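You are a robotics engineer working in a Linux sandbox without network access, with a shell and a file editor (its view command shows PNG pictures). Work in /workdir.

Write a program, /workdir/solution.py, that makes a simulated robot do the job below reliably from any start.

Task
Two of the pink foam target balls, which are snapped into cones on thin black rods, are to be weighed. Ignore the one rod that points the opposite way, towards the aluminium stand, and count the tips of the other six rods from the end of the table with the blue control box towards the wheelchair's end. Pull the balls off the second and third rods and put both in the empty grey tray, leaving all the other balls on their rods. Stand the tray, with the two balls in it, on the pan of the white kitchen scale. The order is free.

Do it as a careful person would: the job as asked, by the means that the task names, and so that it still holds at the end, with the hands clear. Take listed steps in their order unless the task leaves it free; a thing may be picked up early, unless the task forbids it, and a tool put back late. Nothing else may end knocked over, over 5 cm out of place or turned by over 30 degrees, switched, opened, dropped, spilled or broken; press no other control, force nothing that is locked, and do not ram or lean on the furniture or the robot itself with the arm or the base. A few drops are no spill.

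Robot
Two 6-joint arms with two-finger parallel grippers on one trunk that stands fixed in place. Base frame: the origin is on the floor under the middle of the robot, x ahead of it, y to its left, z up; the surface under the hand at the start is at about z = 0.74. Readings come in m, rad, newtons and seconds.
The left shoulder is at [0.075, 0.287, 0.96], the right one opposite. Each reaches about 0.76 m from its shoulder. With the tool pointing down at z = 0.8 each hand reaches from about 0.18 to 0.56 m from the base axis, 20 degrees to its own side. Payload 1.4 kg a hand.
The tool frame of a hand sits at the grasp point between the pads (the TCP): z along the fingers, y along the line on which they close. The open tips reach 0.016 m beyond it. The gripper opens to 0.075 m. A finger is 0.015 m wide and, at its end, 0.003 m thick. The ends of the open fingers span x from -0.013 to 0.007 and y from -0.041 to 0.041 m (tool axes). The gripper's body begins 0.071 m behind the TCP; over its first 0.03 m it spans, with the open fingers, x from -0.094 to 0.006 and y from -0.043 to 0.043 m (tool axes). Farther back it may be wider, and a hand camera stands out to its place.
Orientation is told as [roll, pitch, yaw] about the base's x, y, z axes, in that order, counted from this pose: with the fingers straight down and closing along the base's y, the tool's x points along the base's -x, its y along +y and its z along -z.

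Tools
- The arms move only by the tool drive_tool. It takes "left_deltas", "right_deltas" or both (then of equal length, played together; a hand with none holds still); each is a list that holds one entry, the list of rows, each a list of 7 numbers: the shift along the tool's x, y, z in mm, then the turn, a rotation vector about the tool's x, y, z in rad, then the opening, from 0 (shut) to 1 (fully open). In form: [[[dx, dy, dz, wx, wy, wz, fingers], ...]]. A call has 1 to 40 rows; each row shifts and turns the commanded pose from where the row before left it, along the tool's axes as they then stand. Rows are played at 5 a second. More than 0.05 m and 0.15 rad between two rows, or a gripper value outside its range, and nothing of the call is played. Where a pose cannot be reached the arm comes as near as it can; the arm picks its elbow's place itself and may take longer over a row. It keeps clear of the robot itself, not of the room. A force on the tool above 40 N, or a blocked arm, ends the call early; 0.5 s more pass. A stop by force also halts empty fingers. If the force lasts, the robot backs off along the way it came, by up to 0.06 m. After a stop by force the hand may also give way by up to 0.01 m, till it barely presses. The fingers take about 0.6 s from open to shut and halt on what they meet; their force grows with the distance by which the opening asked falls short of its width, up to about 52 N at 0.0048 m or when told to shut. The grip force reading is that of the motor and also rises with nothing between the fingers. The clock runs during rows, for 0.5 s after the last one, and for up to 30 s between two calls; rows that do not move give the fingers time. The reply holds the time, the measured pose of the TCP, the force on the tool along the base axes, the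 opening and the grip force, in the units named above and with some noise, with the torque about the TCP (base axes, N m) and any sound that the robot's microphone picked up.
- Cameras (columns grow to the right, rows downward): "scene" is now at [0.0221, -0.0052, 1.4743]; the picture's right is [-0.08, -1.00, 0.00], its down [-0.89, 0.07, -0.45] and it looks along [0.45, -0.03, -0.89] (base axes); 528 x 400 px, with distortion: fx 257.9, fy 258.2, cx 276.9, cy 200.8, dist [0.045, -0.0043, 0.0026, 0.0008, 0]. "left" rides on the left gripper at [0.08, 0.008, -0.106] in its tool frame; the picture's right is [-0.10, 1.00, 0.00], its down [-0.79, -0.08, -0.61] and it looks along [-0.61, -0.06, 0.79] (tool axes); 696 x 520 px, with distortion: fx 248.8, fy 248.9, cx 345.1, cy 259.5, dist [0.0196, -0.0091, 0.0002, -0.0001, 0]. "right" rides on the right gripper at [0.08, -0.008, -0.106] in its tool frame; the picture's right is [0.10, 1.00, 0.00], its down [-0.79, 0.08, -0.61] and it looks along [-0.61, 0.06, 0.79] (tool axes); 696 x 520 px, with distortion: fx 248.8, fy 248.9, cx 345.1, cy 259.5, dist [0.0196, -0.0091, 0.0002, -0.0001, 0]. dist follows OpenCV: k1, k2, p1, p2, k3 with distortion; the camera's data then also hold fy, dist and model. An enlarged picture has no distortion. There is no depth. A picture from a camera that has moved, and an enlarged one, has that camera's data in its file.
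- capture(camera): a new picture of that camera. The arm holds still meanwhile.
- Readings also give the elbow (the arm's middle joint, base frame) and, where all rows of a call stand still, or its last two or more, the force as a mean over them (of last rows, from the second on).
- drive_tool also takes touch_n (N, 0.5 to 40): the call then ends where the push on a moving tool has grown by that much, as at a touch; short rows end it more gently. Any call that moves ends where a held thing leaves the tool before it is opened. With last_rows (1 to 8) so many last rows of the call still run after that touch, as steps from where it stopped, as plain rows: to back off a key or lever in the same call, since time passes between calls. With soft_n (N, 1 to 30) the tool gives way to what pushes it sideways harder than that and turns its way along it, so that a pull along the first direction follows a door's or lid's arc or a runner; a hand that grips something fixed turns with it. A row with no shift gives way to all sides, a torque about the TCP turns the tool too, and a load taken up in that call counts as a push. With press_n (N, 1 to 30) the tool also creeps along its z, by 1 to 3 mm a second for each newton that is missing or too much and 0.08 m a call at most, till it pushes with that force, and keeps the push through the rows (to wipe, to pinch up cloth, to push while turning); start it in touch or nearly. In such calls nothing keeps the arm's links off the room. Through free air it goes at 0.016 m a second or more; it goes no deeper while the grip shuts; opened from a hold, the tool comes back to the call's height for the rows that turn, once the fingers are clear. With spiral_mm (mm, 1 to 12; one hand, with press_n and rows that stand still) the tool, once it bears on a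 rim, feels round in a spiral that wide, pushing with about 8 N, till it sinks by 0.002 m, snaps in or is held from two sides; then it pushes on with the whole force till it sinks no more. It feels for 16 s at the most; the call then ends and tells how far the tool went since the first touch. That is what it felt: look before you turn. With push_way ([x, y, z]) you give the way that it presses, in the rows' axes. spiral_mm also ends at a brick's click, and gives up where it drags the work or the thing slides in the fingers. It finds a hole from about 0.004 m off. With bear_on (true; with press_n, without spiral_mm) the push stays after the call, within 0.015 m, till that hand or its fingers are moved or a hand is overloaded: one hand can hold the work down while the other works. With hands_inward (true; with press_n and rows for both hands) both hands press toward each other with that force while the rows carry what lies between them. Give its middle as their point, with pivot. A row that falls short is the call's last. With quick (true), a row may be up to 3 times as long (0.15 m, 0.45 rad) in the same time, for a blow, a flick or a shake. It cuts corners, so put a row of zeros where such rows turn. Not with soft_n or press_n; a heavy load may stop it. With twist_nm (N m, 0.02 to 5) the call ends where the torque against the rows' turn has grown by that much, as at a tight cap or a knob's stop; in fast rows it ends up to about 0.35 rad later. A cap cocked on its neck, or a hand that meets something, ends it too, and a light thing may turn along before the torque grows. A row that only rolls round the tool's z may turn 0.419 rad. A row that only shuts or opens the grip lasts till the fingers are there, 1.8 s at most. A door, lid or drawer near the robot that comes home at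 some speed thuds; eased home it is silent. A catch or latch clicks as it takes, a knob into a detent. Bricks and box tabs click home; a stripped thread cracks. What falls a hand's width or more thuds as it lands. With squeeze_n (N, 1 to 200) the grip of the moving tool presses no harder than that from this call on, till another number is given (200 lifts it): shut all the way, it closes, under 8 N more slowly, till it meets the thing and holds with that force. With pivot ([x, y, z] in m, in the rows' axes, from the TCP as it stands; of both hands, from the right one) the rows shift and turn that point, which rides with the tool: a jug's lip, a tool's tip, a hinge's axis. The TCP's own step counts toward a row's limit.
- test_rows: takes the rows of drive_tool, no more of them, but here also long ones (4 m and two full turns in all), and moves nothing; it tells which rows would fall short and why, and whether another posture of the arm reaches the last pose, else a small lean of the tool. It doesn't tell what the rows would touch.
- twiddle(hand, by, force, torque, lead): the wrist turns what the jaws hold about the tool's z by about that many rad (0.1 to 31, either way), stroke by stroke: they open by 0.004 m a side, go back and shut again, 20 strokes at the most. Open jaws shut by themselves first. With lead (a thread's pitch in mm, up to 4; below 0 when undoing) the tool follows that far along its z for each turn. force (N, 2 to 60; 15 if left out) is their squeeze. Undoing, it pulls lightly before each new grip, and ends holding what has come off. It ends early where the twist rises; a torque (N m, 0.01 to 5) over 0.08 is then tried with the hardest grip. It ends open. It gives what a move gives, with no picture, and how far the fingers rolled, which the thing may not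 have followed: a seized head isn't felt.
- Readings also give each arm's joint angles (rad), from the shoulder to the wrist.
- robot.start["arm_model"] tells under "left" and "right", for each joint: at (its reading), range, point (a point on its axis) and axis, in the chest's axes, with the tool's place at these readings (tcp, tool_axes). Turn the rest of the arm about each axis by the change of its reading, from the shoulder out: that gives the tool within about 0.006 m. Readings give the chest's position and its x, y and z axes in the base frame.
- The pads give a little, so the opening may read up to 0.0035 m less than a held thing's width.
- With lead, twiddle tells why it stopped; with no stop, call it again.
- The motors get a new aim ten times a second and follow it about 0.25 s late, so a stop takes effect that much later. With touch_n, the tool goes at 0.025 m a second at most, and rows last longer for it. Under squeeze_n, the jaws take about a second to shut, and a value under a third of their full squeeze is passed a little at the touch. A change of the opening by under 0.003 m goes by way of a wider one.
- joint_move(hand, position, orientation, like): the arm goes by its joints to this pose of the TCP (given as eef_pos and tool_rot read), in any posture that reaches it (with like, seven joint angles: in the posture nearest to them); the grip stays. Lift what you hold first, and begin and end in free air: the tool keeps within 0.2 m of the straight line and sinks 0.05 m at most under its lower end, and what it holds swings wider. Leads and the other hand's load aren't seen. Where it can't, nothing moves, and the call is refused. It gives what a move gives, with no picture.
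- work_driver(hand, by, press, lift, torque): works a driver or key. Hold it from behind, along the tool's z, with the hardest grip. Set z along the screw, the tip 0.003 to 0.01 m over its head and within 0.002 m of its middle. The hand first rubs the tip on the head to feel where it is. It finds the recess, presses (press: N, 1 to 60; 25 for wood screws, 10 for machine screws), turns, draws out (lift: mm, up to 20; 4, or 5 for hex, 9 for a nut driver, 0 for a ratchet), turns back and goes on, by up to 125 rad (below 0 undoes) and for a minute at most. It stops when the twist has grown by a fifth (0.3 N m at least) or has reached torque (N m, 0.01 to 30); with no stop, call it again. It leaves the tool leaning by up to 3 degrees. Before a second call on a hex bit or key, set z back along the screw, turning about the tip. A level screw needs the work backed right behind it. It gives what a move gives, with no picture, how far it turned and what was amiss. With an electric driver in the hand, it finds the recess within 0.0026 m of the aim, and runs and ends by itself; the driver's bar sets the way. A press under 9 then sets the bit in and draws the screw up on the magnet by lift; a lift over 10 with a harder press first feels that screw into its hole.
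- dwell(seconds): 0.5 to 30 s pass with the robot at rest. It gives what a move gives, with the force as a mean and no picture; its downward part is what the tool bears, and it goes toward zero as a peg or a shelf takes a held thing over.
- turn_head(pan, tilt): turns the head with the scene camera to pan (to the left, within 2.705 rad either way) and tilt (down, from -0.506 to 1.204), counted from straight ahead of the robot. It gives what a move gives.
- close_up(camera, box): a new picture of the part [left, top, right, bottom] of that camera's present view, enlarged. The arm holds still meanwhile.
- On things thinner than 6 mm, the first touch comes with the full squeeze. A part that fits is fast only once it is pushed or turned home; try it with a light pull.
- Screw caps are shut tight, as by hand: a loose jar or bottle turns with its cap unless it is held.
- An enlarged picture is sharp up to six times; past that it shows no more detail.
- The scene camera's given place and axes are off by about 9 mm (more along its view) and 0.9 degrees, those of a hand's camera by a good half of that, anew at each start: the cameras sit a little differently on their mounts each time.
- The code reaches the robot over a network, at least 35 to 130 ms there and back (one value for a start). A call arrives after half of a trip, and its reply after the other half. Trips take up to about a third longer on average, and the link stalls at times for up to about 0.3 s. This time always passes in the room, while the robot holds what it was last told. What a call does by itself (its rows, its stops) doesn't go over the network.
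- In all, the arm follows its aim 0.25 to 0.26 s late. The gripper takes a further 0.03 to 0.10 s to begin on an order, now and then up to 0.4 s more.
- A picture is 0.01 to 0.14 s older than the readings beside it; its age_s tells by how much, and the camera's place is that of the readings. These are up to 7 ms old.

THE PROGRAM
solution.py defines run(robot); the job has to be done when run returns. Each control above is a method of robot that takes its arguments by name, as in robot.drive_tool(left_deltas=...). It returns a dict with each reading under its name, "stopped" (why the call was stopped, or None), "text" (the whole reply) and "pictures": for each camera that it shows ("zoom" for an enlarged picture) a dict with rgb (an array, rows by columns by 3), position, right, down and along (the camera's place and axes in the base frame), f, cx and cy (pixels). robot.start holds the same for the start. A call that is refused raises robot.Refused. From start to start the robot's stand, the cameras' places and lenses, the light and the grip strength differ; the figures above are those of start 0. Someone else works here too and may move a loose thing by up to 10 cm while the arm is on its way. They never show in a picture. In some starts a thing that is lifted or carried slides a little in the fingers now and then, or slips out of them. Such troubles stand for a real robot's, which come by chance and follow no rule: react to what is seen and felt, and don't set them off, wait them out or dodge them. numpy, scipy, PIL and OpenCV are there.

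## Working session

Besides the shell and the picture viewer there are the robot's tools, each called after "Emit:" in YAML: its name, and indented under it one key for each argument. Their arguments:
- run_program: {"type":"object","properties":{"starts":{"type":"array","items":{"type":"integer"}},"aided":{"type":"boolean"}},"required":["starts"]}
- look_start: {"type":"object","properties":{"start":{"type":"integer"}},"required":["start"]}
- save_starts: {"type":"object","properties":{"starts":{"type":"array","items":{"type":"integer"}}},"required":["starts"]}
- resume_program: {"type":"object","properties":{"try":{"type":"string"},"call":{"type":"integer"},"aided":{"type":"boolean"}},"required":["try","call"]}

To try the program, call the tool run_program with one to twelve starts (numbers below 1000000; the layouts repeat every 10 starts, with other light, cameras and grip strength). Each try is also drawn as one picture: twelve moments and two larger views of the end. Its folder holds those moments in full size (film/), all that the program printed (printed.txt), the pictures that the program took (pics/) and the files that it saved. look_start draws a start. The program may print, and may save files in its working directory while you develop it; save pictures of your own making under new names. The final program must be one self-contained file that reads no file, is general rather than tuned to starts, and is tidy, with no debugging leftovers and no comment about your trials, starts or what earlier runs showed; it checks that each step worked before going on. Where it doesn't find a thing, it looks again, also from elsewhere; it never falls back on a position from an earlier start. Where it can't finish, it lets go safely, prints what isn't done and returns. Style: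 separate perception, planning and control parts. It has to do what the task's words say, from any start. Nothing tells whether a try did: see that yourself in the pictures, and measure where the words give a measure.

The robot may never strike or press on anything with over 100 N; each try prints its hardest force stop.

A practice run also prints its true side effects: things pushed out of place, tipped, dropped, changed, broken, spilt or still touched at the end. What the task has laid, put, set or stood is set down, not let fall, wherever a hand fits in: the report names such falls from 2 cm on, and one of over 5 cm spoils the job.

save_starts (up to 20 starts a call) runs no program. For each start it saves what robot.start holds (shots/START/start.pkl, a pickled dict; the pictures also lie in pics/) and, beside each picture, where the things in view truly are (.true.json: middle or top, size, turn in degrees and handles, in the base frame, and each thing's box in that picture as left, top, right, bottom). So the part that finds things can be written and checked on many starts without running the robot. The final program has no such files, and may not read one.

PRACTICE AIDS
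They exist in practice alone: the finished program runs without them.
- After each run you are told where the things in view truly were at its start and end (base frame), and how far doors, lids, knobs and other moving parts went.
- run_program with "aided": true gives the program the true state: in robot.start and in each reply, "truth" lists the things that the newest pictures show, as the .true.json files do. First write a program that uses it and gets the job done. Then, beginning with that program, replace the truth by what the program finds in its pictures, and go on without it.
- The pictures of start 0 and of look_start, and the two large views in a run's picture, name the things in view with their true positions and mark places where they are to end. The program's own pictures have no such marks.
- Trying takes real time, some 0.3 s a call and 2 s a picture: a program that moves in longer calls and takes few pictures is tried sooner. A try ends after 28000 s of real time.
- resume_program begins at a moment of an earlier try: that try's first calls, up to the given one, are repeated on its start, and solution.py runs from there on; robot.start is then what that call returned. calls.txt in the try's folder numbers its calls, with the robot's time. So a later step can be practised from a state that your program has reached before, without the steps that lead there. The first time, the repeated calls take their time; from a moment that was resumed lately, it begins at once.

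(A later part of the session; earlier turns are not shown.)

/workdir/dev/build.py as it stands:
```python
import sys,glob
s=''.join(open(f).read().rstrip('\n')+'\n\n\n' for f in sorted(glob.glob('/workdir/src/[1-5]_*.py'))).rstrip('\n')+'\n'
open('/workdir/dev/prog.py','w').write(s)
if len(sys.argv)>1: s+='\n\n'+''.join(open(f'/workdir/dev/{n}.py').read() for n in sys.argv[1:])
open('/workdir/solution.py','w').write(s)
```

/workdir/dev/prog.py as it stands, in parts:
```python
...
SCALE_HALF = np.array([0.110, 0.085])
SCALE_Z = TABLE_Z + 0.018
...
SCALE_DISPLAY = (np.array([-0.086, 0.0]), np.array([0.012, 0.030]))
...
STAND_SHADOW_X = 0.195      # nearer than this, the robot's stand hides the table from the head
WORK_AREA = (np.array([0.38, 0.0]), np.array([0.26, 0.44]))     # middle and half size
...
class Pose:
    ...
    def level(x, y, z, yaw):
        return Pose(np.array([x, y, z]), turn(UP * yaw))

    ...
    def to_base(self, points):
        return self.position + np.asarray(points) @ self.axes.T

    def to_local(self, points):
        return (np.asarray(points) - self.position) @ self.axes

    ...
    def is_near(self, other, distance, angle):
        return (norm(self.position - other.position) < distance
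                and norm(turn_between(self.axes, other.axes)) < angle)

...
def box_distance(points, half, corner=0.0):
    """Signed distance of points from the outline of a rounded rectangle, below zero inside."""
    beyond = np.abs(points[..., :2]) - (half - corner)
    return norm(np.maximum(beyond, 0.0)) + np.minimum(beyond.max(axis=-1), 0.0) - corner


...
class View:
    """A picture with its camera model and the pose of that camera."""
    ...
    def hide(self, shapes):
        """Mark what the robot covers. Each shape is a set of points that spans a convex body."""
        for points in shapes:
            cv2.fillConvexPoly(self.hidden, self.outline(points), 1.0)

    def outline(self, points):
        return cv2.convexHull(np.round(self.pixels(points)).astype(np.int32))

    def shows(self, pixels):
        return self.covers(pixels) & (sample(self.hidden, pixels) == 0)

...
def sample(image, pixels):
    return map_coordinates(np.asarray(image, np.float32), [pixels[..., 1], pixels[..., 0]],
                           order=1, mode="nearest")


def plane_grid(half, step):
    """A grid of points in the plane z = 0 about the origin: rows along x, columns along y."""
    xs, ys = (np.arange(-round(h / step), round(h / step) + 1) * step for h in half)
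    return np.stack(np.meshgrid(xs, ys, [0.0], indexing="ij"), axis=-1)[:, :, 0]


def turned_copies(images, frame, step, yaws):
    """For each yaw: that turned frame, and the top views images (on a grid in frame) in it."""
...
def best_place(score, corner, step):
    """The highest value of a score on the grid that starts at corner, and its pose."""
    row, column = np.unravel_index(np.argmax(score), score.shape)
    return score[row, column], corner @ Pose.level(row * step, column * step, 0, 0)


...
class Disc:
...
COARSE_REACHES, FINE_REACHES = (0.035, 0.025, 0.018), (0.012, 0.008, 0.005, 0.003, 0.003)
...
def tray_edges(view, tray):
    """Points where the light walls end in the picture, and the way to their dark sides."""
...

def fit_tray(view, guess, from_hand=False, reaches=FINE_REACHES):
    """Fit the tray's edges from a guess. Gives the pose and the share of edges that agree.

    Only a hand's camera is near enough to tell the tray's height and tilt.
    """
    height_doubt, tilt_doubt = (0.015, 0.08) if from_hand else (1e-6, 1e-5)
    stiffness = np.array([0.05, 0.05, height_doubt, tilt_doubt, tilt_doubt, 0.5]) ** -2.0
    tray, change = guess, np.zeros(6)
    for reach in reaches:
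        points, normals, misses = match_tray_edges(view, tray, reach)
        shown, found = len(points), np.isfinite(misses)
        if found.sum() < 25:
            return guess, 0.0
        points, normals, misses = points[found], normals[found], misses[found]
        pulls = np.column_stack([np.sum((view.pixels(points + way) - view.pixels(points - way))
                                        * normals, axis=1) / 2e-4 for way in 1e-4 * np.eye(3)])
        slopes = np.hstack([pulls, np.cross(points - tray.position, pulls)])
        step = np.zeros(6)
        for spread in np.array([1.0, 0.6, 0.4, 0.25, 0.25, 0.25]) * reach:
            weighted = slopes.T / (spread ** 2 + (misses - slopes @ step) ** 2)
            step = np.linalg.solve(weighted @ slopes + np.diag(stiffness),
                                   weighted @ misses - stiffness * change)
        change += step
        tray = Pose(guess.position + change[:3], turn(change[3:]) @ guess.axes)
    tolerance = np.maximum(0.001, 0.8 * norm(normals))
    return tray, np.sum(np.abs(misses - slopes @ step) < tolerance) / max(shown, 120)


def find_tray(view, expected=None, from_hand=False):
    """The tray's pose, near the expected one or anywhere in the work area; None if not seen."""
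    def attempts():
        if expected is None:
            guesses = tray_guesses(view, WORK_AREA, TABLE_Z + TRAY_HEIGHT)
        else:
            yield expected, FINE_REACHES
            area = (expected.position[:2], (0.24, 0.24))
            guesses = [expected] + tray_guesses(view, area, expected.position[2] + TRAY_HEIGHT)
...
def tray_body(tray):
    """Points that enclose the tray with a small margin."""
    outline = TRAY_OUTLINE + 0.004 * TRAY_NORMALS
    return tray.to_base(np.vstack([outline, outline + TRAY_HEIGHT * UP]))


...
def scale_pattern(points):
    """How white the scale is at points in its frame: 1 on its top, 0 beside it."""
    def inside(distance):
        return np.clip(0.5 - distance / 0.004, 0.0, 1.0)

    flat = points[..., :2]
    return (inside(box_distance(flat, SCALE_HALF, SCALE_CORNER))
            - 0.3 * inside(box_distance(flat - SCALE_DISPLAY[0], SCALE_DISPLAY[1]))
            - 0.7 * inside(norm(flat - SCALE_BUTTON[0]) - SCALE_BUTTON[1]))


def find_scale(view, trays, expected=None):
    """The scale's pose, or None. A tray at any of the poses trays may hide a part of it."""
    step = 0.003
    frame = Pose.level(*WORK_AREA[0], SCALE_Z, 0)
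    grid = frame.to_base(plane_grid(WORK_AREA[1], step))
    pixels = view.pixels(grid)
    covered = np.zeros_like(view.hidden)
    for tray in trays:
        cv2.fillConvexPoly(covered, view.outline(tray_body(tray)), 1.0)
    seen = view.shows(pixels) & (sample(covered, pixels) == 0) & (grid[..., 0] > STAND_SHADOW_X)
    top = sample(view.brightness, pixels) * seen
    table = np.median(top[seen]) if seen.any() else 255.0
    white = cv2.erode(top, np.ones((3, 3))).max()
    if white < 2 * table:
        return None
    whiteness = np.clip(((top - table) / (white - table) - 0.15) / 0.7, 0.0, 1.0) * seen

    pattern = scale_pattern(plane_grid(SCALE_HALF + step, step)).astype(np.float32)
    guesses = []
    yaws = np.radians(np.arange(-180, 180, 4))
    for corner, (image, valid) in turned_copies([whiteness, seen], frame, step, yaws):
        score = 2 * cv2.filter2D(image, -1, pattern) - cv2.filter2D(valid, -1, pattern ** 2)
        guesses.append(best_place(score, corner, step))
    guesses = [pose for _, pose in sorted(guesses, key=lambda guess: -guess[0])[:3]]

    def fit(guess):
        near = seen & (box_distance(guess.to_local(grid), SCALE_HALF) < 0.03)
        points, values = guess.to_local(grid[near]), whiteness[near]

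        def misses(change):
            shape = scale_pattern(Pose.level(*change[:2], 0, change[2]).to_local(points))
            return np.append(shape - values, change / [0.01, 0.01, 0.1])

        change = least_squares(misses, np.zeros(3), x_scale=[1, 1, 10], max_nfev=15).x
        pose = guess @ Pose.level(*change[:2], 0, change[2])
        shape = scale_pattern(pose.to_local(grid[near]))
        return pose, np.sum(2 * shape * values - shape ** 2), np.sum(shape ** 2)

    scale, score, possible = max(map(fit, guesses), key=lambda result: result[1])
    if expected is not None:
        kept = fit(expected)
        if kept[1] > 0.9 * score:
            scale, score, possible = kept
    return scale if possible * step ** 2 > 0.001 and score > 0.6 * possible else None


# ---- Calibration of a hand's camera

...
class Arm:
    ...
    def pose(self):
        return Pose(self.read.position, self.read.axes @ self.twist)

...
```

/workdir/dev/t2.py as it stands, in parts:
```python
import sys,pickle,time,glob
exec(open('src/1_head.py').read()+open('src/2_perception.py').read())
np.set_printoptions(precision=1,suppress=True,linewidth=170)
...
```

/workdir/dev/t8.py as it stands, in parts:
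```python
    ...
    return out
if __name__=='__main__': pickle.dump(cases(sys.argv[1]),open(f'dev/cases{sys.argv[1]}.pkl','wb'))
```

View /workdir/dev/m.png

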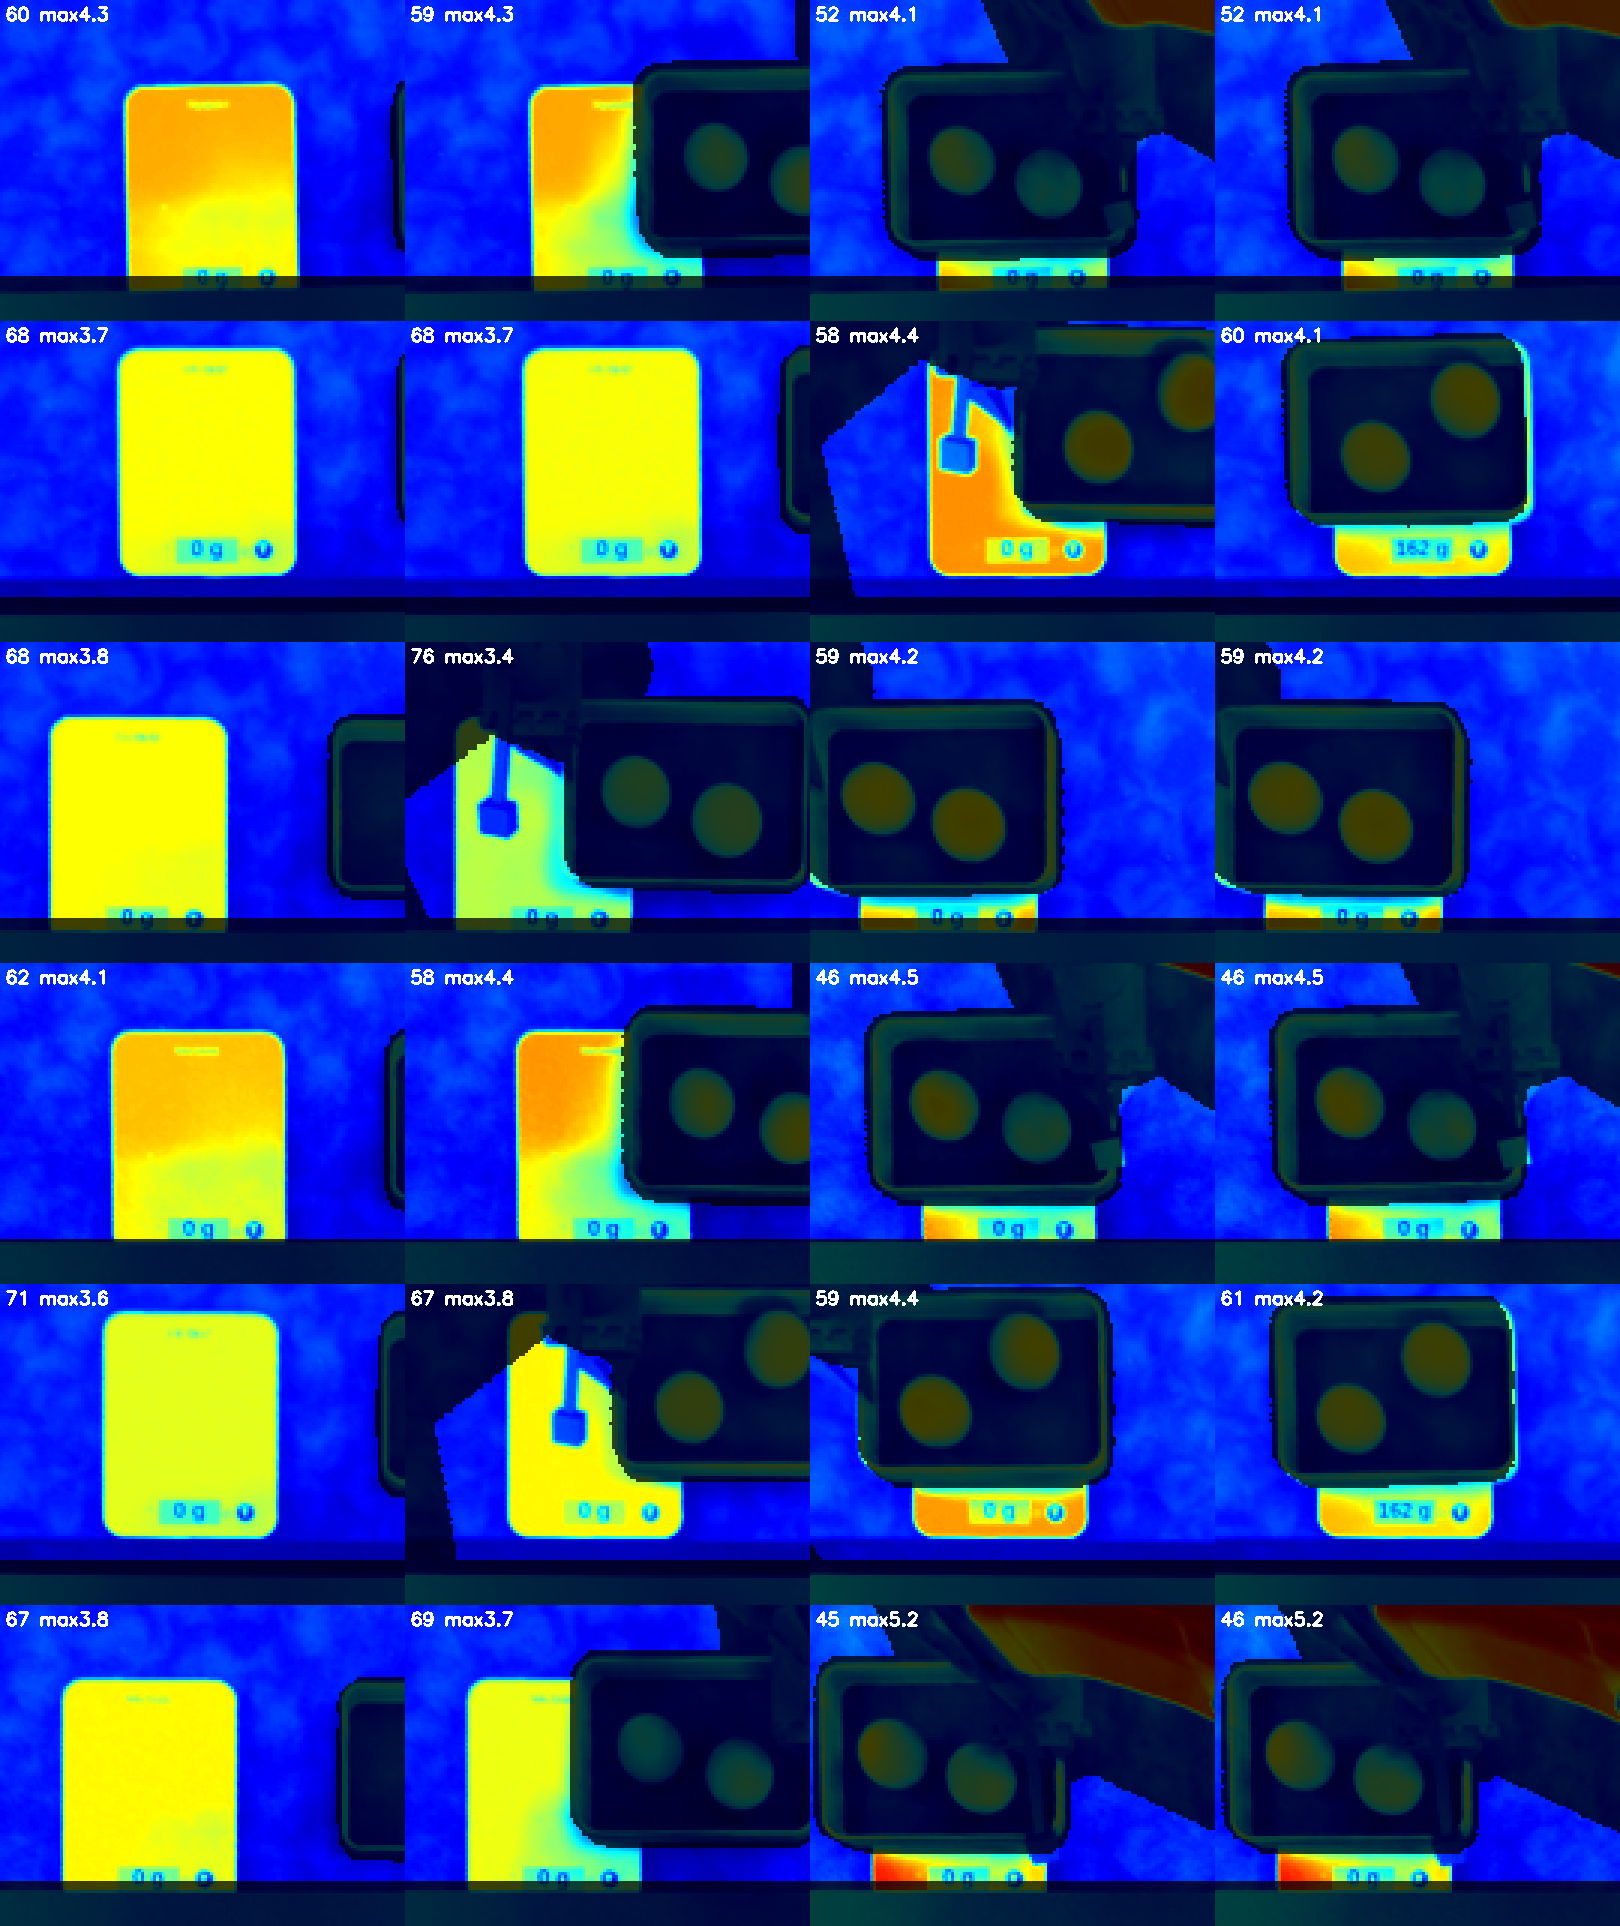

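```bash
cd /workdir && python - <<'E'
p='src/2_perception.py'; s=open(p).read()
a=s.index('def find_scale'); b=s.index('# ---- Calibration')
new='''def find_scale(view, trays, expected=None):
    """The scale's pose, or None. A tray at any of the poses trays may hide a part of it.

    The expected pose is kept unless another one fits the picture clearly better.
    """
    step = 0.003
    frame = Pose.level(*WORK_AREA[0], SCALE_Z, 0)
    grid = frame.to_base(plane_grid(WORK_AREA[1], step))
    pixels = view.pixels(grid)
    covered = np.zeros_like(view.hidden)
    for tray in trays:
        cv2.fillConvexPoly(covered, view.outline(tray_body(tray)), 1.0)
    seen = view.shows(pixels) & (sample(covered, pixels) == 0) & (grid[..., 0] > STAND_SHADOW_X)
    if not seen.any():
        return None
    top = sample(view.brightness, pixels)
    whiteness = np.clip(top / np.median(top[seen]) - 1.6, 0.0, 1.0) * seen

    def rate(pose):
        """The area (m^2) that speaks for a pose, and the most that could."""
        shape = scale_pattern(pose.to_local(grid[seen]))
        return np.array([2 * shape @ whiteness[seen] - shape @ shape, shape @ shape]) * step ** 2

    def fit(guess):
        near = seen & (box_distance(guess.to_local(grid), SCALE_HALF) < 0.03)
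        points, values = guess.to_local(grid[near]), whiteness[near]

        def misses(change):
            shape = scale_pattern(Pose.level(*change[:2], 0, change[2]).to_local(points))
            return np.append(shape - values, change / [0.01, 0.01, 0.1])

        change = least_squares(misses, np.zeros(3), x_scale=[1, 1, 10], max_nfev=15).x
        return guess @ Pose.level(*change[:2], 0, change[2])

    pattern = scale_pattern(plane_grid(SCALE_HALF + step, step)).astype(np.float32)
    guesses = []
    yaws = np.radians(np.arange(-180, 180, 4))
    for corner, (image, valid) in turned_copies([whiteness, seen], frame, step, yaws):
        score = 2 * cv2.filter2D(image, -1, pattern) - cv2.filter2D(valid, -1, pattern ** 2)
        guesses.append(best_place(score, corner, step))
    fits = [fit(pose) for _, pose in sorted(guesses, key=lambda guess: -guess[0])[:3]]
    scale = max(fits, key=lambda pose: rate(pose)[0])
    if expected is not None and rate(expected)[0] > 0.98 * rate(scale)[0] - 0.0003:
        scale = expected
    support, possible = rate(scale)
    return scale if possible > 0.0008 and support > 0.6 * possible else None


'''
s=s[:a]+new+s[b:]
s=s.replace("- 0.3 * inside(box_distance(flat - SCALE_DISPLAY","- 0.2 * inside(box_distance(flat - SCALE_DISPLAY")
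open(p,'w').write(s)
E
python dev/build.py trace
cat > dev/t9.py <<'E'
import sys,pickle,time
sys.path.insert(0,'dev')
import prog; from prog import *
np.set_printoptions(precision=1,suppress=True,linewidth=170)
src=open('dev/prog.py').read()
exec(src[src.index('def find_scale'):src.index('# ---- Calibration')].replace("    if expected is not None and rate","    global INFO; INFO=(scale,rate(scale)/9e-6,expected and rate(expected)/9e-6)\n    if expected is not None and rate"))
first={}
for c in pickle.load(open(f'dev/cases{sys.argv[1]}.pkl','rb')):
    v=View(c['pic']); v.hide(c['links']); tr=Pose.level(*c['tray']); t=time.time()
    s=find_scale(v,[tr],first.get(c['run'])); new=c['run'] not in first; first.setdefault(c['run'],s)
    b=INFO[0]
    print(c['run'][4:],c['i'],'kept' if s is first[c['run']] else ('None' if s is None else 'NEW'),'best',(b.position-first[c['run']].position)[:2]*1e3,round(np.degrees(b.yaw)),INFO[1].round(),INFO[2] if new else INFO[2].round(), f'{time.time()-t:.2f}s' if new else '')
E
python dev/t9.py 007
```

```text
start3 7 kept best [0. 0.] 1 [3565. 3525.] None 0.97s
start3 59 kept best [-0. -0.] 1 [3565. 3525.] [3565. 3525.] 
start3 104 kept best [-0. -0.] 1 [3564. 3524.] [3564. 3525.] 
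start3 117 kept best [-0.1  0. ] 1 [3556. 3523.] [3556. 3525.] 
start3 122 kept best [-0.1  0.4] 1 [2254. 2324.] [2253. 2318.] 
start3 127 NEW best [ 206.1 -425.5] -148 [262. 307.] [187. 264.] 
start3 130 NEW best [ 198.1 -412.1] -149 [250. 285.] [200. 266.] 
start3 133 NEW best [ 197.1 -406.4] -149 [247. 290.] [204. 269.] 
start3 136 kept best [ 196.9 -406.7] -149 [245. 287.] [217. 289.] 
start3 139 kept best [ 196.8 -407. ] -149 [225. 262.] [214. 285.] 
start4 7 kept best [0. 0.] 0 [4113. 3996.] None 1.02s
start4 56 kept best [ 0. -0.] 0 [4112. 3996.] [4112. 3996.] 
start4 103 kept best [ 0. -0.] 0 [4112. 3996.] [4112. 3996.] 
start4 117 NEW best [-3.1 -3.9] -180 [1236. 1267.] [1165. 1081.] 
start4 123 kept best [ 0. -0.] 0 [4112. 3996.] [4112. 3996.] 
start4 136 NEW best [-3.  -3.4] 1 [1749. 1698.] [1676. 1586.] 
start4 141 NEW best [-3.3  2.3] -179 [1527. 2317.] [1459. 2156.] 
start4 146 kept best [-2.7 -0.3] 0 [861. 843.] [827. 792.] 
start4 150 kept best [-2.7 -0.1] 0 [811. 854.] [777. 803.] 
start4 167 kept best [-2.6 -0.2] 0 [745. 826.] [713. 779.] 
start5 7 kept best [0. 0.] 0 [3774. 3675.] None 1.00s
start5 57 kept best [-0.  0.] 0 [3774. 3675.] [3774. 3675.] 
start5 104 kept best [-0.  0.] 0 [3773. 3675.] [3773. 3675.] 
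start5 121 NEW best [-12.1  -4.9] 0 [1229. 1227.] [1163. 1108.] 
start5 126 kept best [-31.    1.6] 1 [1583. 2188.] [1559. 2134.] 
start5 131 NEW best [-179.3   -5.3] -179 [326. 345.] [265. 449.] 
start5 135 None best [-185.4   -6.9] -179 [156. 252.] [122. 331.] 
start5 138 None best [-187.5   -4.8] -180 [110. 218.] [ 38. 331.] 
start5 141 None best [-188.6    1.8] 180 [101. 203.] [ 73. 285.] 
start5 144 NEW best [-185.8    3.6] 179 [151. 245.] [104. 342.] 
start6 7 kept best [0. 0.] 0 [3845. 3768.] None 0.94s
start6 52 kept best [-0. -0.] 0 [3843. 3768.] [3843. 3768.] 
start6 96 kept best [-0. -0.] 0 [3844. 3768.] [3844. 3768.] 
start6 112 kept best [ 0. -0.] 0 [3836. 3768.] [3836. 3768.] 
start6 117 kept best [0.1 1.4] 1 [2508. 2592.] [2494. 2567.] 
start6 122 kept best [-3.6  0.6] 1 [393. 571.] [388. 562.] 
start6 125 kept best [-3.1  0.1] 1 [382. 543.] [378. 535.] 
start6 131 kept best [-4.1  1.6] 2 [394. 555.] [389. 545.] 
start6 134 kept best [-3.4  0.3] 1 [417. 551.] [412. 542.] 
start6 140 kept best [-3.8  0.7] 1 [416. 580.] [411. 571.] 
start7 7 kept best [0. 0.] 0 [4102. 3996.] None 0.84s
start7 63 kept best [-0. -0.] 0 [4101. 3996.] [4101. 3996.] 
start7 108 kept best [-0. -0.] 0 [4101. 3996.] [4101. 3996.] 
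start7 125 NEW best [-2.2 -4. ] 179 [970. 984.] [916. 840.] 
start7 130 kept best [-2.5  1.4] 1 [1930. 2462.] [1894. 2406.] 
start7 135 kept best [-2.4 -0.4] 0 [935. 906.] [906. 867.] 
start7 139 kept best [-2.4 -0.4] 0 [859. 842.] [830. 802.] 
start7 158 kept best [-2.3 -0.7] 0 [801. 871.] [774. 835.] 
start8 7 kept best [0. 0.] 0 [3771. 3678.] None 0.82s
start8 57 kept best [-0. -0.] 0 [3772. 3678.] [3772. 3678.] 
start8 102 kept best [-0.  0.] 0 [3771. 3678.] [3771. 3678.] 
start8 116 kept best [-0.  0.] 0 [3763. 3677.] [3763. 3678.] 
start8 121 kept best [-0.   1.9] 0 [2464. 2472.] [2443. 2438.] 
start8 126 kept best [-6.8  5.9] 4 [433. 521.] [426. 499.] 
start8 132 kept best [-6.7  5.9] 4 [380. 464.] [374. 443.] 
start8 135 kept best [-171.1    8.7] -4 [378. 485.] [365. 469.] 
start8 138 kept best [-6.8  5.8] 4 [413. 521.] [406. 499.] 
start8 141 kept best [-6.7  6. ] 4 [379. 464.] [372. 443.] 
```

```bash
cd /workdir && python - <<'E'
p='src/2_perception.py'; s=open(p).read()
s=s.replace('''    The expected pose is kept unless another one fits the picture clearly better.
    """
    step = 0.003
    frame = Pose.level(*WORK_AREA[0], SCALE_Z, 0)
    grid = frame.to_base(plane_grid(WORK_AREA[1], step))
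''','''    An expected pose narrows the search, and is kept unless another one fits clearly better.
    """
    step = 0.003
    frame, half, swing = ((Pose.level(*WORK_AREA[0], SCALE_Z, 0), WORK_AREA[1], 180)
                          if expected is None else (expected, SCALE_HALF + 0.11, 40))
    grid = frame.to_base(plane_grid(half, step))
''')
s=s.replace("whiteness = np.clip(top / np.median(top[seen]) - 1.6, 0.0, 1.0) * seen","whiteness = np.clip((top / np.percentile(top[seen], 40) - 1.6) / 0.8, 0.0, 1.0) * seen")
s=s.replace('''    yaws = np.radians(np.arange(-180, 180, 4))
    for corner, (image, valid) in turned_copies([whiteness, seen], frame, step, yaws):
        score = 2 * cv2.filter2D(image, -1, pattern) - cv2.filter2D(valid, -1, pattern ** 2)
''','''    yaws = np.radians(np.arange(-swing, swing, 4))
    for corner, (image, valid) in turned_copies([whiteness, seen], frame, step, yaws):
        score = 2 * cv2.filter2D(image, -1, pattern) - cv2.filter2D(valid, -1, pattern ** 2)
''')
s=s.replace('''    if expected is not None and rate(expected)[0] > 0.98 * rate(scale)[0] - 0.0003:
        scale = expected
''','''    if expected is not None and (scale.is_near(expected, 0.007, 0.08)
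                                 or rate(expected)[0] > 0.93 * rate(scale)[0] - 0.0003):
        scale = expected
''')
open(p,'w').write(s)
E
python dev/build.py trace; sed -i 's/"    if expected is not None and rate"/"    if expected is not None and (scale"/; s/\\n    if expected is not None and rate"/\\n    if expected is not None and (scale"/' dev/t9.py; python dev/t9.py 007 | awk 'NR>0' | grep -v "best \[-\?0\.[0-9]* *-\?0\.[0-9]* *\]" 
```

```text
start3 127 kept best [0.5 1.1] 2 [260. 281.] [259. 286.] 
start4 56 kept best [-0.1  1.3] 0 [4121. 3996.] [4103. 3988.] 
start4 103 kept best [-0.1  1.3] 0 [4121. 3996.] [4103. 3988.] 
start4 117 kept best [-4.1 -3.3] 0 [1254. 1180.] [1167. 1076.] 
start4 123 kept best [-0.1  1.3] 0 [4122. 3996.] [4103. 3988.] 
start4 136 kept best [-3.8 -3.4] 0 [1771. 1699.] [1674. 1577.] 
start4 141 kept best [-3.5  2.9] 1 [1621. 2261.] [1527. 2140.] 
start4 146 kept best [-3.4 -1. ] 0 [917. 852.] [870. 789.] 
start4 150 kept best [-3.4 -0.8] 1 [920. 862.] [874. 800.] 
start4 167 kept best [-3.  -1.2] 0 [836. 834.] [793. 777.] 
start5 57 kept best [-0.5  1.4] 0 [3781. 3679.] [3759. 3683.] 
start5 104 kept best [-0.5  1.4] 0 [3781. 3679.] [3759. 3683.] 
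start5 121 kept best [-16.   -3.6] 0 [1224. 1222.] [1165. 1105.] 
start5 126 kept best [-8.7  3.2] 1 [1597. 2221.] [1544. 2136.] 
start5 131 kept best [-142.8   17.8] -16 [395. 530.] [375. 445.] 
start5 135 kept best [ -0.  -13.2] -8 [276. 362.] [264. 348.] 
start5 138 None best [-185.2   -3.1] 0 [202. 278.] [175. 327.] 
start5 141 None best [-185.4    3.7] 0 [191. 276.] [159. 327.] 
start5 144 kept best [-12.3 -15.3] -13 [270. 397.] [259. 339.] 
start6 52 kept best [-0.4 -1. ] 0 [3853. 3776.] [3841. 3777.] 
start6 96 kept best [-0.4 -1. ] 0 [3854. 3776.] [3841. 3777.] 
start6 117 kept best [-0.1  1. ] 1 [2554. 2606.] [2546. 2584.] 
start6 122 kept best [-6.1  3.4] 3 [509. 577.] [501. 560.] 
start6 125 kept best [-4.8  1.7] 2 [510. 545.] [502. 533.] 
start6 131 kept best [-6.1  3.6] 3 [502. 560.] [495. 543.] 
start6 134 kept best [-4.9  1.9] 2 [523. 553.] [515. 540.] 
start6 140 kept best [-6.2  3.4] 3 [529. 586.] [521. 569.] 
start7 63 kept best [-0.1 -1.5] 0 [4123. 3997.] [4099. 3988.] 
start7 108 kept best [-0.1 -1.5] 0 [4123. 3997.] [4100. 3988.] 
start7 125 kept best [-2.5 -3.5] 0 [975. 908.] [911. 835.] 
start7 130 kept best [-2.5 -0. ] 1 [1953. 2448.] [1921. 2403.] 
start7 135 kept best [-2.5 -1.6] 0 [985. 909.] [948. 865.] 
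start7 139 kept best [-2.5 -1.8] 0 [919. 844.] [882. 800.] 
start7 158 kept best [-2.4 -1.7] 0 [881. 874.] [846. 833.] 
start8 57 kept best [-0.4  1.4] 0 [3775. 3682.] [3752. 3683.] 
start8 102 kept best [-0.4  1.5] 0 [3775. 3682.] [3752. 3683.] 
start8 116 kept best [-0.5  1.4] 0 [3770. 3681.] [3747. 3683.] 
start8 121 kept best [-0.4  3. ] 0 [2504. 2491.] [2451. 2440.] 
start8 126 kept best [-10.2   9.4] 6 [491. 530.] [475. 496.] 
start8 132 kept best [-9.8  9.1] 6 [431. 472.] [419. 440.] 
start8 135 kept best [-7.8  7. ] 4 [436. 492.] [423. 466.] 
start8 138 kept best [-9.8  9. ] 5 [479. 529.] [464. 496.] 
start8 141 kept best [-9.3  9. ] 5 [431. 470.] [417. 440.] 
```

```bash
cd /workdir && grep -n -A3 "^#13[158] \|^#141 " runs/007_start5/say.txt | cut -c1-200; python - <<'E'
import sys,pickle
sys.path.insert(0,'dev')
from prog import *
C=pickle.load(open('dev/cases007.pkl','rb'))
ims=[]
for r,i in (('007_start5',138),('007_start5',141),('007_start4',150),('007_start3',130)):
    c=[c for c in C if c['run']==r and c['i']==i][0]
    view=View(c['pic']); tray=Pose.level(*c['tray'])
    k=5; im=cv2.resize(np.ascontiguousarray(c['pic']['rgb'][:,:,::-1]),None,fx=k,fy=k,interpolation=cv2.INTER_CUBIC)
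    pts,_=tray_edges(view,tray)
    for p in view.pixels(pts): cv2.circle(im,tuple(((p+.5)*k).astype(int)),1,(0,0,255),-1)
    m=(view.pixels(tray.position)*k).astype(int); im=np.pad(im,((400,400),(450,450),(0,0)))
    ims.append(im[m[1]+50:m[1]+750,m[0]:m[0]+900]); print(c['truth'].get('ball tray'))
cv2.imwrite('dev/m.png',np.vstack([np.hstack(ims[:2]),np.hstack(ims[2:])]))
E
```

```text
192:#131 close_up scene 
193-   find_tray [303.6 243.7 779.4] yaw 0.7 tilt 0.0 agree 0.65
194-   find_scale [105.2 243.  758. ] yaw -179.6 tilt 0.0
195-#132 t=154.5 l [315.2 330.6 806. ] rot [-0.6 -0.7 -1.9] F [ 2.6  1.5 -1.5] w 2.5 g 58.4  
--
199:#135 close_up scene 
200-   find_tray [298.7 242.8 775.7] yaw 0.5 tilt 0.0 agree 0.66
201-   find_scale None
202-#136 t=158.2 l [312.  327.3 803.7] rot [-0.3 -0.7 -2.8] F [ 1.5  0.5 -2.5] w 2.5 g 58.2  
--
205:#138 close_up scene 
206-   find_tray [297.5 240.7 774.8] yaw -0.1 tilt 0.0 agree 0.62
207-   find_scale None
208-#139 t=161.0 l [312.  327.  803.8] rot [-0.2 -0.6 -2.9] F [ 1.1  1.1 -2.9] w 2.5 g 58.4  
--
211:#141 close_up scene 
212-   find_tray [296.7 237.9 774.9] yaw -0.6 tilt 0.3 agree 0.64
213-   find_scale None
214-#142 t=163.9 l [313.5 328.9 805. ] rot [-0.1 -1.1 -2.8] F [-1.8 -1.1 -2.6] w 2.5 g 57.6  
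{'name': 'ball tray', 'centre': [0.289, 0.218, 0.796], 'size': [0.16, 0.22, 0.035], 'yaw': -1.0, 'tilt': 2, 'foot_top_z': [0.774, 0.819]}
{'name': 'ball tray', 'centre': [0.289, 0.218, 0.796], 'size': [0.16, 0.22, 0.035], 'yaw': -1.0, 'tilt': 2, 'foot_top_z': [0.774, 0.818]}
{'name': 'ball tray', 'centre': [0.345, 0.176, 0.792], 'size': [0.16, 0.22, 0.035], 'yaw': 1.0, 'tilt': 1, 'foot_top_z': [0.772, 0.813]}
{'name': 'ball tray', 'centre': [0.3, 0.173, 0.784], 'size': [0.16, 0.22, 0.035], 'yaw': 0.0, 'tilt': 1, 'foot_top_z': [0.764, 0.804]}
```

View /workdir/dev/m.png

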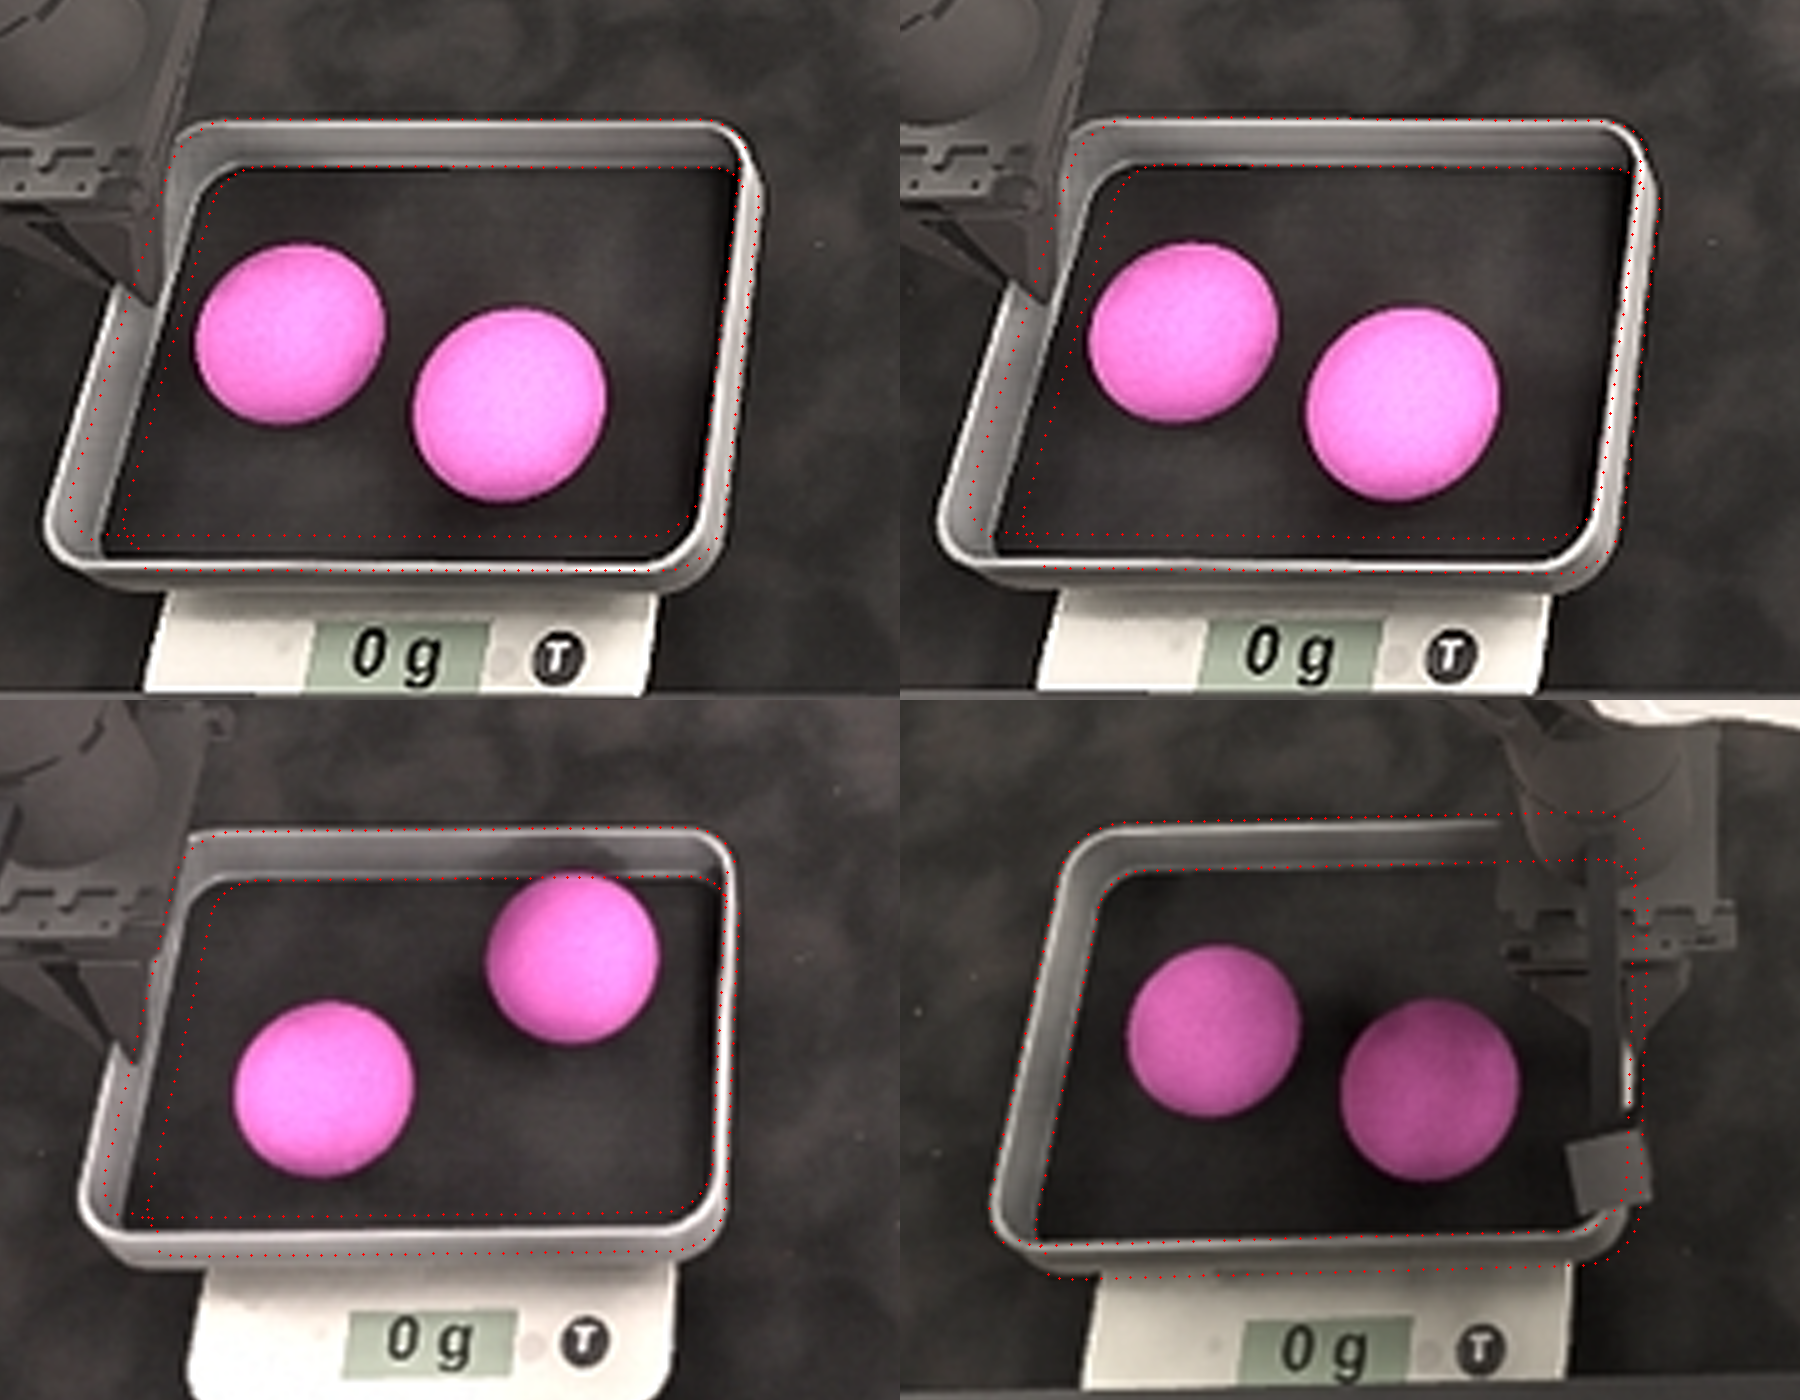

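```bash
cd /workdir && cat > dev/t11.py <<'E'
import sys,pickle,time
sys.path.insert(0,'dev')
import prog; from prog import *
np.set_printoptions(precision=1,suppress=True,linewidth=170)
src=open('dev/prog.py').read()
f=src[src.index('def fit_tray'):src.index('def find_tray')]
exec(f.replace('def fit_tray','def fit_h').replace("(0.015, 0.08) if from_hand else (1e-6, 1e-5)","(0.03, 0.08) if from_hand else (0.03, 1e-5)"))
for c in pickle.load(open(f'dev/cases{sys.argv[1]}.pkl','rb')):
    v=View(c['pic']); v.hide(c['links']); tr=Pose.level(*c['tray']); t=c['truth'].get('ball tray')
    if not t: continue
    true=np.array(t['centre'])-[0,0,0.0175]
    a,sa=fit_h(v,tr,False,(0.018,)+FINE_REACHES); b,sb=fit_h(v,tr,True,(0.018,)+FINE_REACHES)
    print(c['run'][4:],c['i'],'old',(tr.position-true)*1e3,'| z-free',(a.position-true)*1e3,round(sa,2),'| all',(b.position-true)*1e3,round(sb,2),'tilt',np.degrees(b.axes[:2,2]),t.get('tilt'))
E
python dev/t11.py 007
```

```text
start3 7 old [3.2 3.7 0.5] | z-free [ 4.9  2.9 -4.5] 1.0 | all [ 3.   3.4 -0.6] 1.0 tilt [ 1.6 -0.7] 0
start3 59 old [3.2 3.8 0.5] | z-free [ 4.9  2.9 -4.4] 1.0 | all [ 3.   3.5 -0.4] 1.0 tilt [ 1.6 -0.8] 0
start3 104 old [3.2 3.5 0.5] | z-free [ 4.7  2.9 -3.8] 0.99 | all [2.6 3.5 0.5] 1.0 tilt [ 1.9 -0.7] 0
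start3 117 old [2.6 3.4 2.1] | z-free [ 4.5  2.9 -3.1] 0.97 | all [ 3.   3.2 -0.4] 0.98 tilt [2.1 1.7] 2
start3 122 old [-1.5  1.3  3.7] | z-free [ 0.9  1.9 -2.8] 0.86 | all [-1.   1.5  1.6] 0.85 tilt [1.3 0.7] 1
start3 127 old [-6.7 -3.  10.1] | z-free [-1.7  1.5 -2.4] 0.77 | all [-3.9  0.   2.4] 0.78 tilt [1.4 0.7] 1
start3 130 old [-6.9 -2.5 10. ] | z-free [-3.1  1.5  0.1] 0.76 | all [-4.3  0.6  3.3] 0.76 tilt [0.6 0.9] 1
start3 133 old [-7.3 -2.7 10.5] | z-free [-3.3  1.3  0.1] 0.76 | all [-4.1  0.7  2.8] 0.76 tilt [-0.1  1.5] 2
start3 136 old [-7.3 -3.1 10.5] | z-free [-3.4  1.1  0.1] 0.76 | all [-4.2  0.5  2.6] 0.76 tilt [-0.   1.2] 2
start3 139 old [-7.4 -2.9 10.7] | z-free [-3.3  1.1  0. ] 0.76 | all [-4.3  0.4  2.8] 0.76 tilt [0.1 1.2] 2
start4 7 old [ 1.8 -0.4  0.5] | z-free [-6.6  1.1 21.1] 0.99 | all [-7.8  1.4 23.2] 0.99 tilt [ 0.8 -0.5] 0
start4 56 old [ 1.9 -0.8  0.5] | z-free [-6.6  1.1 21. ] 0.99 | all [-7.8  1.4 23.2] 0.99 tilt [ 1.  -0.5] 0
start4 103 old [1.7 0.  0.5] | z-free [-6.8  1.1 21.8] 0.97 | all [-7.8  1.3 23.3] 0.97 tilt [1.  0.6] 0
start4 117 old [ 0.5 -5.5  2.3] | z-free [-5.1 -0.7 17.3] 0.77 | all [-7.2  1.  22.3] 0.83 tilt [ 0.4 -2.4] 2
start4 123 old [1.8 1.7 0.5] | z-free [-5.7  0.3 20.1] 0.96 | all [-6.6  0.5 21.4] 0.96 tilt [0.7 0.5] 0
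start4 136 old [ 1.1 -5.9  0.9] | z-free [-7.8  1.  23.2] 0.81 | all [-7.5  1.1 22.9] 0.83 tilt [-0.6 -1.1] 2
start4 141 old [ 3.5 -2.7 -2.5] | z-free [-8.2  0.  23.1] 0.84 | all [-9.8 -0.2 26.1] 0.84 tilt [1.  0.8] 1
start4 146 old [0.4 2.6 1.6] | z-free [-9.3  1.3 22.7] 0.77 | all [-11.7   0.3  26. ] 0.83 tilt [ 2.6 -0.6] 3
start4 150 old [2.7 1.9 0.3] | z-free [-10.7  -0.1  25.4] 0.83 | all [-11.3  -0.4  26.3] 0.83 tilt [ 0.7 -0.2] 1
start4 167 old [ 11.6  18.2 -17.5] | z-free [-9.9  0.7 23.4] 0.87 | all [-11.3   0.1  26.1] 0.87 tilt [0.7 0.7] 0
start5 7 old [ 2.6 17.1  0.5] | z-free [-6.8 16.6 22.2] 0.99 | all [-8.  16.9 25.1] 1.0 tilt [ 1.1 -0.8] 0
start5 57 old [ 2.3 16.4  0.5] | z-free [-6.9 16.7 22.4] 0.99 | all [-8.1 17.  25.3] 1.0 tilt [ 1.2 -0.7] 0
start5 104 old [ 2.  12.1  0.5] | z-free [-7.  16.6 22.7] 0.99 | all [-8.3 16.9 25.9] 1.0 tilt [ 1.3 -0.7] 0
start5 121 old [-0.8 10.3  1.8] | z-free [-7.3 16.  22.4] 0.91 | all [-8.8 16.7 26. ] 0.91 tilt [ 1. -1.] 0
start5 126 old [ 6.6 14.4 -4. ] | z-free [-7.7 15.3 26. ] 0.89 | all [-7.9 15.1 26.6] 0.89 tilt [-0.1  0.8] 1
start5 131 old [ 7.6 22.7 -4.1] | z-free [-5.4 16.5 21.8] 0.84 | all [-6.2 15.7 23.9] 0.86 tilt [-1.   1.5] 2
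start5 135 old [ 7.7 22.8 -3.8] | z-free [-5.3 16.8 21.7] 0.86 | all [-6.4 15.8 24.3] 0.85 tilt [-0.4  1.6] 2
start5 138 old [ 8.5 22.7 -3.7] | z-free [-5.1 16.1 23.8] 0.85 | all [-5.9 15.3 25.7] 0.85 tilt [-0.8  1.6] 2
start5 141 old [ 7.7 19.9 -3.6] | z-free [-5.3 16.1 23.3] 0.85 | all [-5.5 15.7 24.1] 0.86 tilt [-1.2  1.2] 2
start5 144 old [ 8.3 22.9 -3.8] | z-free [-5.2 16.5 23. ] 0.86 | all [-5.1 16.3 23.6] 0.86 tilt [-1.3  0.9] 2
start6 7 old [10.7 11.2  0.5] | z-free [ 8.  12.6  8.5] 1.0 | all [ 7.8 12.7  8.7] 1.0 tilt [-0.  -0.7] 0
start6 52 old [10.7 11.4  0.5] | z-free [ 7.9 12.7  8.5] 1.0 | all [ 7.7 12.8  9. ] 1.0 tilt [ 0.  -0.7] 0
start6 96 old [10.7 11.3  0.5] | z-free [ 7.8 12.7  8.9] 1.0 | all [ 7.5 12.7  9.5] 1.0 tilt [ 0.2 -0.6] 0
start6 112 old [ 8.6 11.2  2. ] | z-free [ 6.6 12.4  8.7] 0.96 | all [ 6.8 12.2  8.3] 0.96 tilt [-0.1  0.4] 1
start6 117 old [ 8.9 12.8  2.1] | z-free [ 5.  11.5 12.5] 0.85 | all [ 5.6 11.7 10.5] 0.84 tilt [ 0.1 -1.5] 0
start6 122 old [ 9.7 14.4  3.3] | z-free [ 6.  10.8 13. ] 0.79 | all [ 5.3 10.2 13.7] 0.83 tilt [ 0.9 -1. ] 1
start6 125 old [ 8.6 13.4  5.4] | z-free [ 8.  11.9  8.2] 0.78 | all [ 5.6  9.9 13.1] 0.82 tilt [ 1.9 -0.3] 2
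start6 131 old [ 9.3 13.2  3.7] | z-free [ 6.1 10.5 12.2] 0.83 | all [ 5.1  9.7 14.3] 0.83 tilt [ 0.9 -0. ] 1
start6 134 old [ 8.6 14.1  4.7] | z-free [ 6.5 11.7 10.9] 0.77 | all [ 5.3 10.7 13. ] 0.79 tilt [ 1.3 -0.8] 1
start6 140 old [ 9.  14.6  3. ] | z-free [ 6.6 11.8  9.6] 0.82 | all [ 5.3 10.9 12. ] 0.82 tilt [ 1.4 -0.3] 2
start7 7 old [-3.4 18.5  0.5] | z-free [-6.8 19.9  9.1] 0.99 | all [-8.2 20.4 11.8] 0.99 tilt [ 0.9 -0.7] 0
start7 63 old [-3.3 18.5  0.5] | z-free [-6.7 19.9  8.9] 0.99 | all [-8.1 20.4 11.7] 0.99 tilt [ 0.9 -0.7] 0
start7 108 old [-3.2 18.5  0.5] | z-free [-7.1 19.9 10.2] 0.97 | all [-8.1 20.3 12.2] 0.97 tilt [ 0.8 -0.2] 0
start7 125 old [-4.4 17.4  2.8] | z-free [-7.8 19.7 10.9] 0.83 | all [-8.  20.1 12.7] 0.85 tilt [-0.7 -2.9] 1
start7 130 old [-2.3 16.4  1.5] | z-free [-7.5 17.1 14.1] 0.86 | all [-9.  16.9 16.6] 0.87 tilt [0.8 1.1] 0
start7 135 old [ 2.6 19.  -2.3] | z-free [-4.9 18.6 12.9] 0.84 | all [-6.2 17.5 15.9] 0.84 tilt [0.1 1.6] 1
start7 139 old [ 0.5 20.3 -3. ] | z-free [-6.1 18.9 12.4] 0.88 | all [-7.8 18.1 15. ] 0.89 tilt [ 1.6 -0.7] 2
start7 158 old [ 12.3  32.9 -17.5] | z-free [-6.5 18.5 16.3] 0.87 | all [-6.9 18.3 16.9] 0.87 tilt [0.2 0.2] 0
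start8 7 old [3.2 8.  0.5] | z-free [-1.7  9.4 13.9] 0.99 | all [-2.2  9.5 15.1] 0.99 tilt [ 0.5 -0.3] 0
start8 57 old [2.9 8.1 0.5] | z-free [-1.7  9.3 13.9] 0.99 | all [-2.1  9.5 15.1] 0.99 tilt [ 0.5 -0.2] 0
start8 102 old [3.3 8.  0.5] | z-free [-1.8  9.2 14.4] 0.99 | all [-2.5  9.4 16. ] 0.99 tilt [ 0.7 -0.3] 0
start8 116 old [2.3 9.9 1.3] | z-free [-3.6  9.4 16.5] 0.98 | all [-3.6  9.2 16.7] 0.98 tilt [0.1 1.3] 1
start8 121 old [ 2.7 11.1  3.8] | z-free [-2.   8.5 15.5] 0.85 | all [-1.9  8.5 15.3] 0.85 tilt [-0.4  0.3] 2
start8 126 old [ 1.8 10.8  8.6] | z-free [-1.8  7.1 17.1] 0.77 | all [-1.2  7.1 18.5] 0.76 tilt [-1.4  1.8] 2
start8 132 old [ 0.2 10.9  9.4] | z-free [-2.   7.8 16.2] 0.78 | all [-1.6  7.8 17.8] 0.77 tilt [-1.3  1.9] 2
start8 135 old [ 1.3 10.3  8.5] | z-free [-2.2  6.8 16.8] 0.77 | all [-1.2  7.3 16.7] 0.78 tilt [-1.5  1.4] 2
start8 138 old [ 1.6 11.4  8.9] | z-free [-2.1  7.4 17.5] 0.78 | all [-0.9  8.1 17.4] 0.77 tilt [-1.9  1.7] 2
start8 141 old [ 0.4 10.   9.2] | z-free [-2.   7.7 15.2] 0.77 | all [-1.5  7.6 17.4] 0.77 tilt [-1.8  2.2] 2
```

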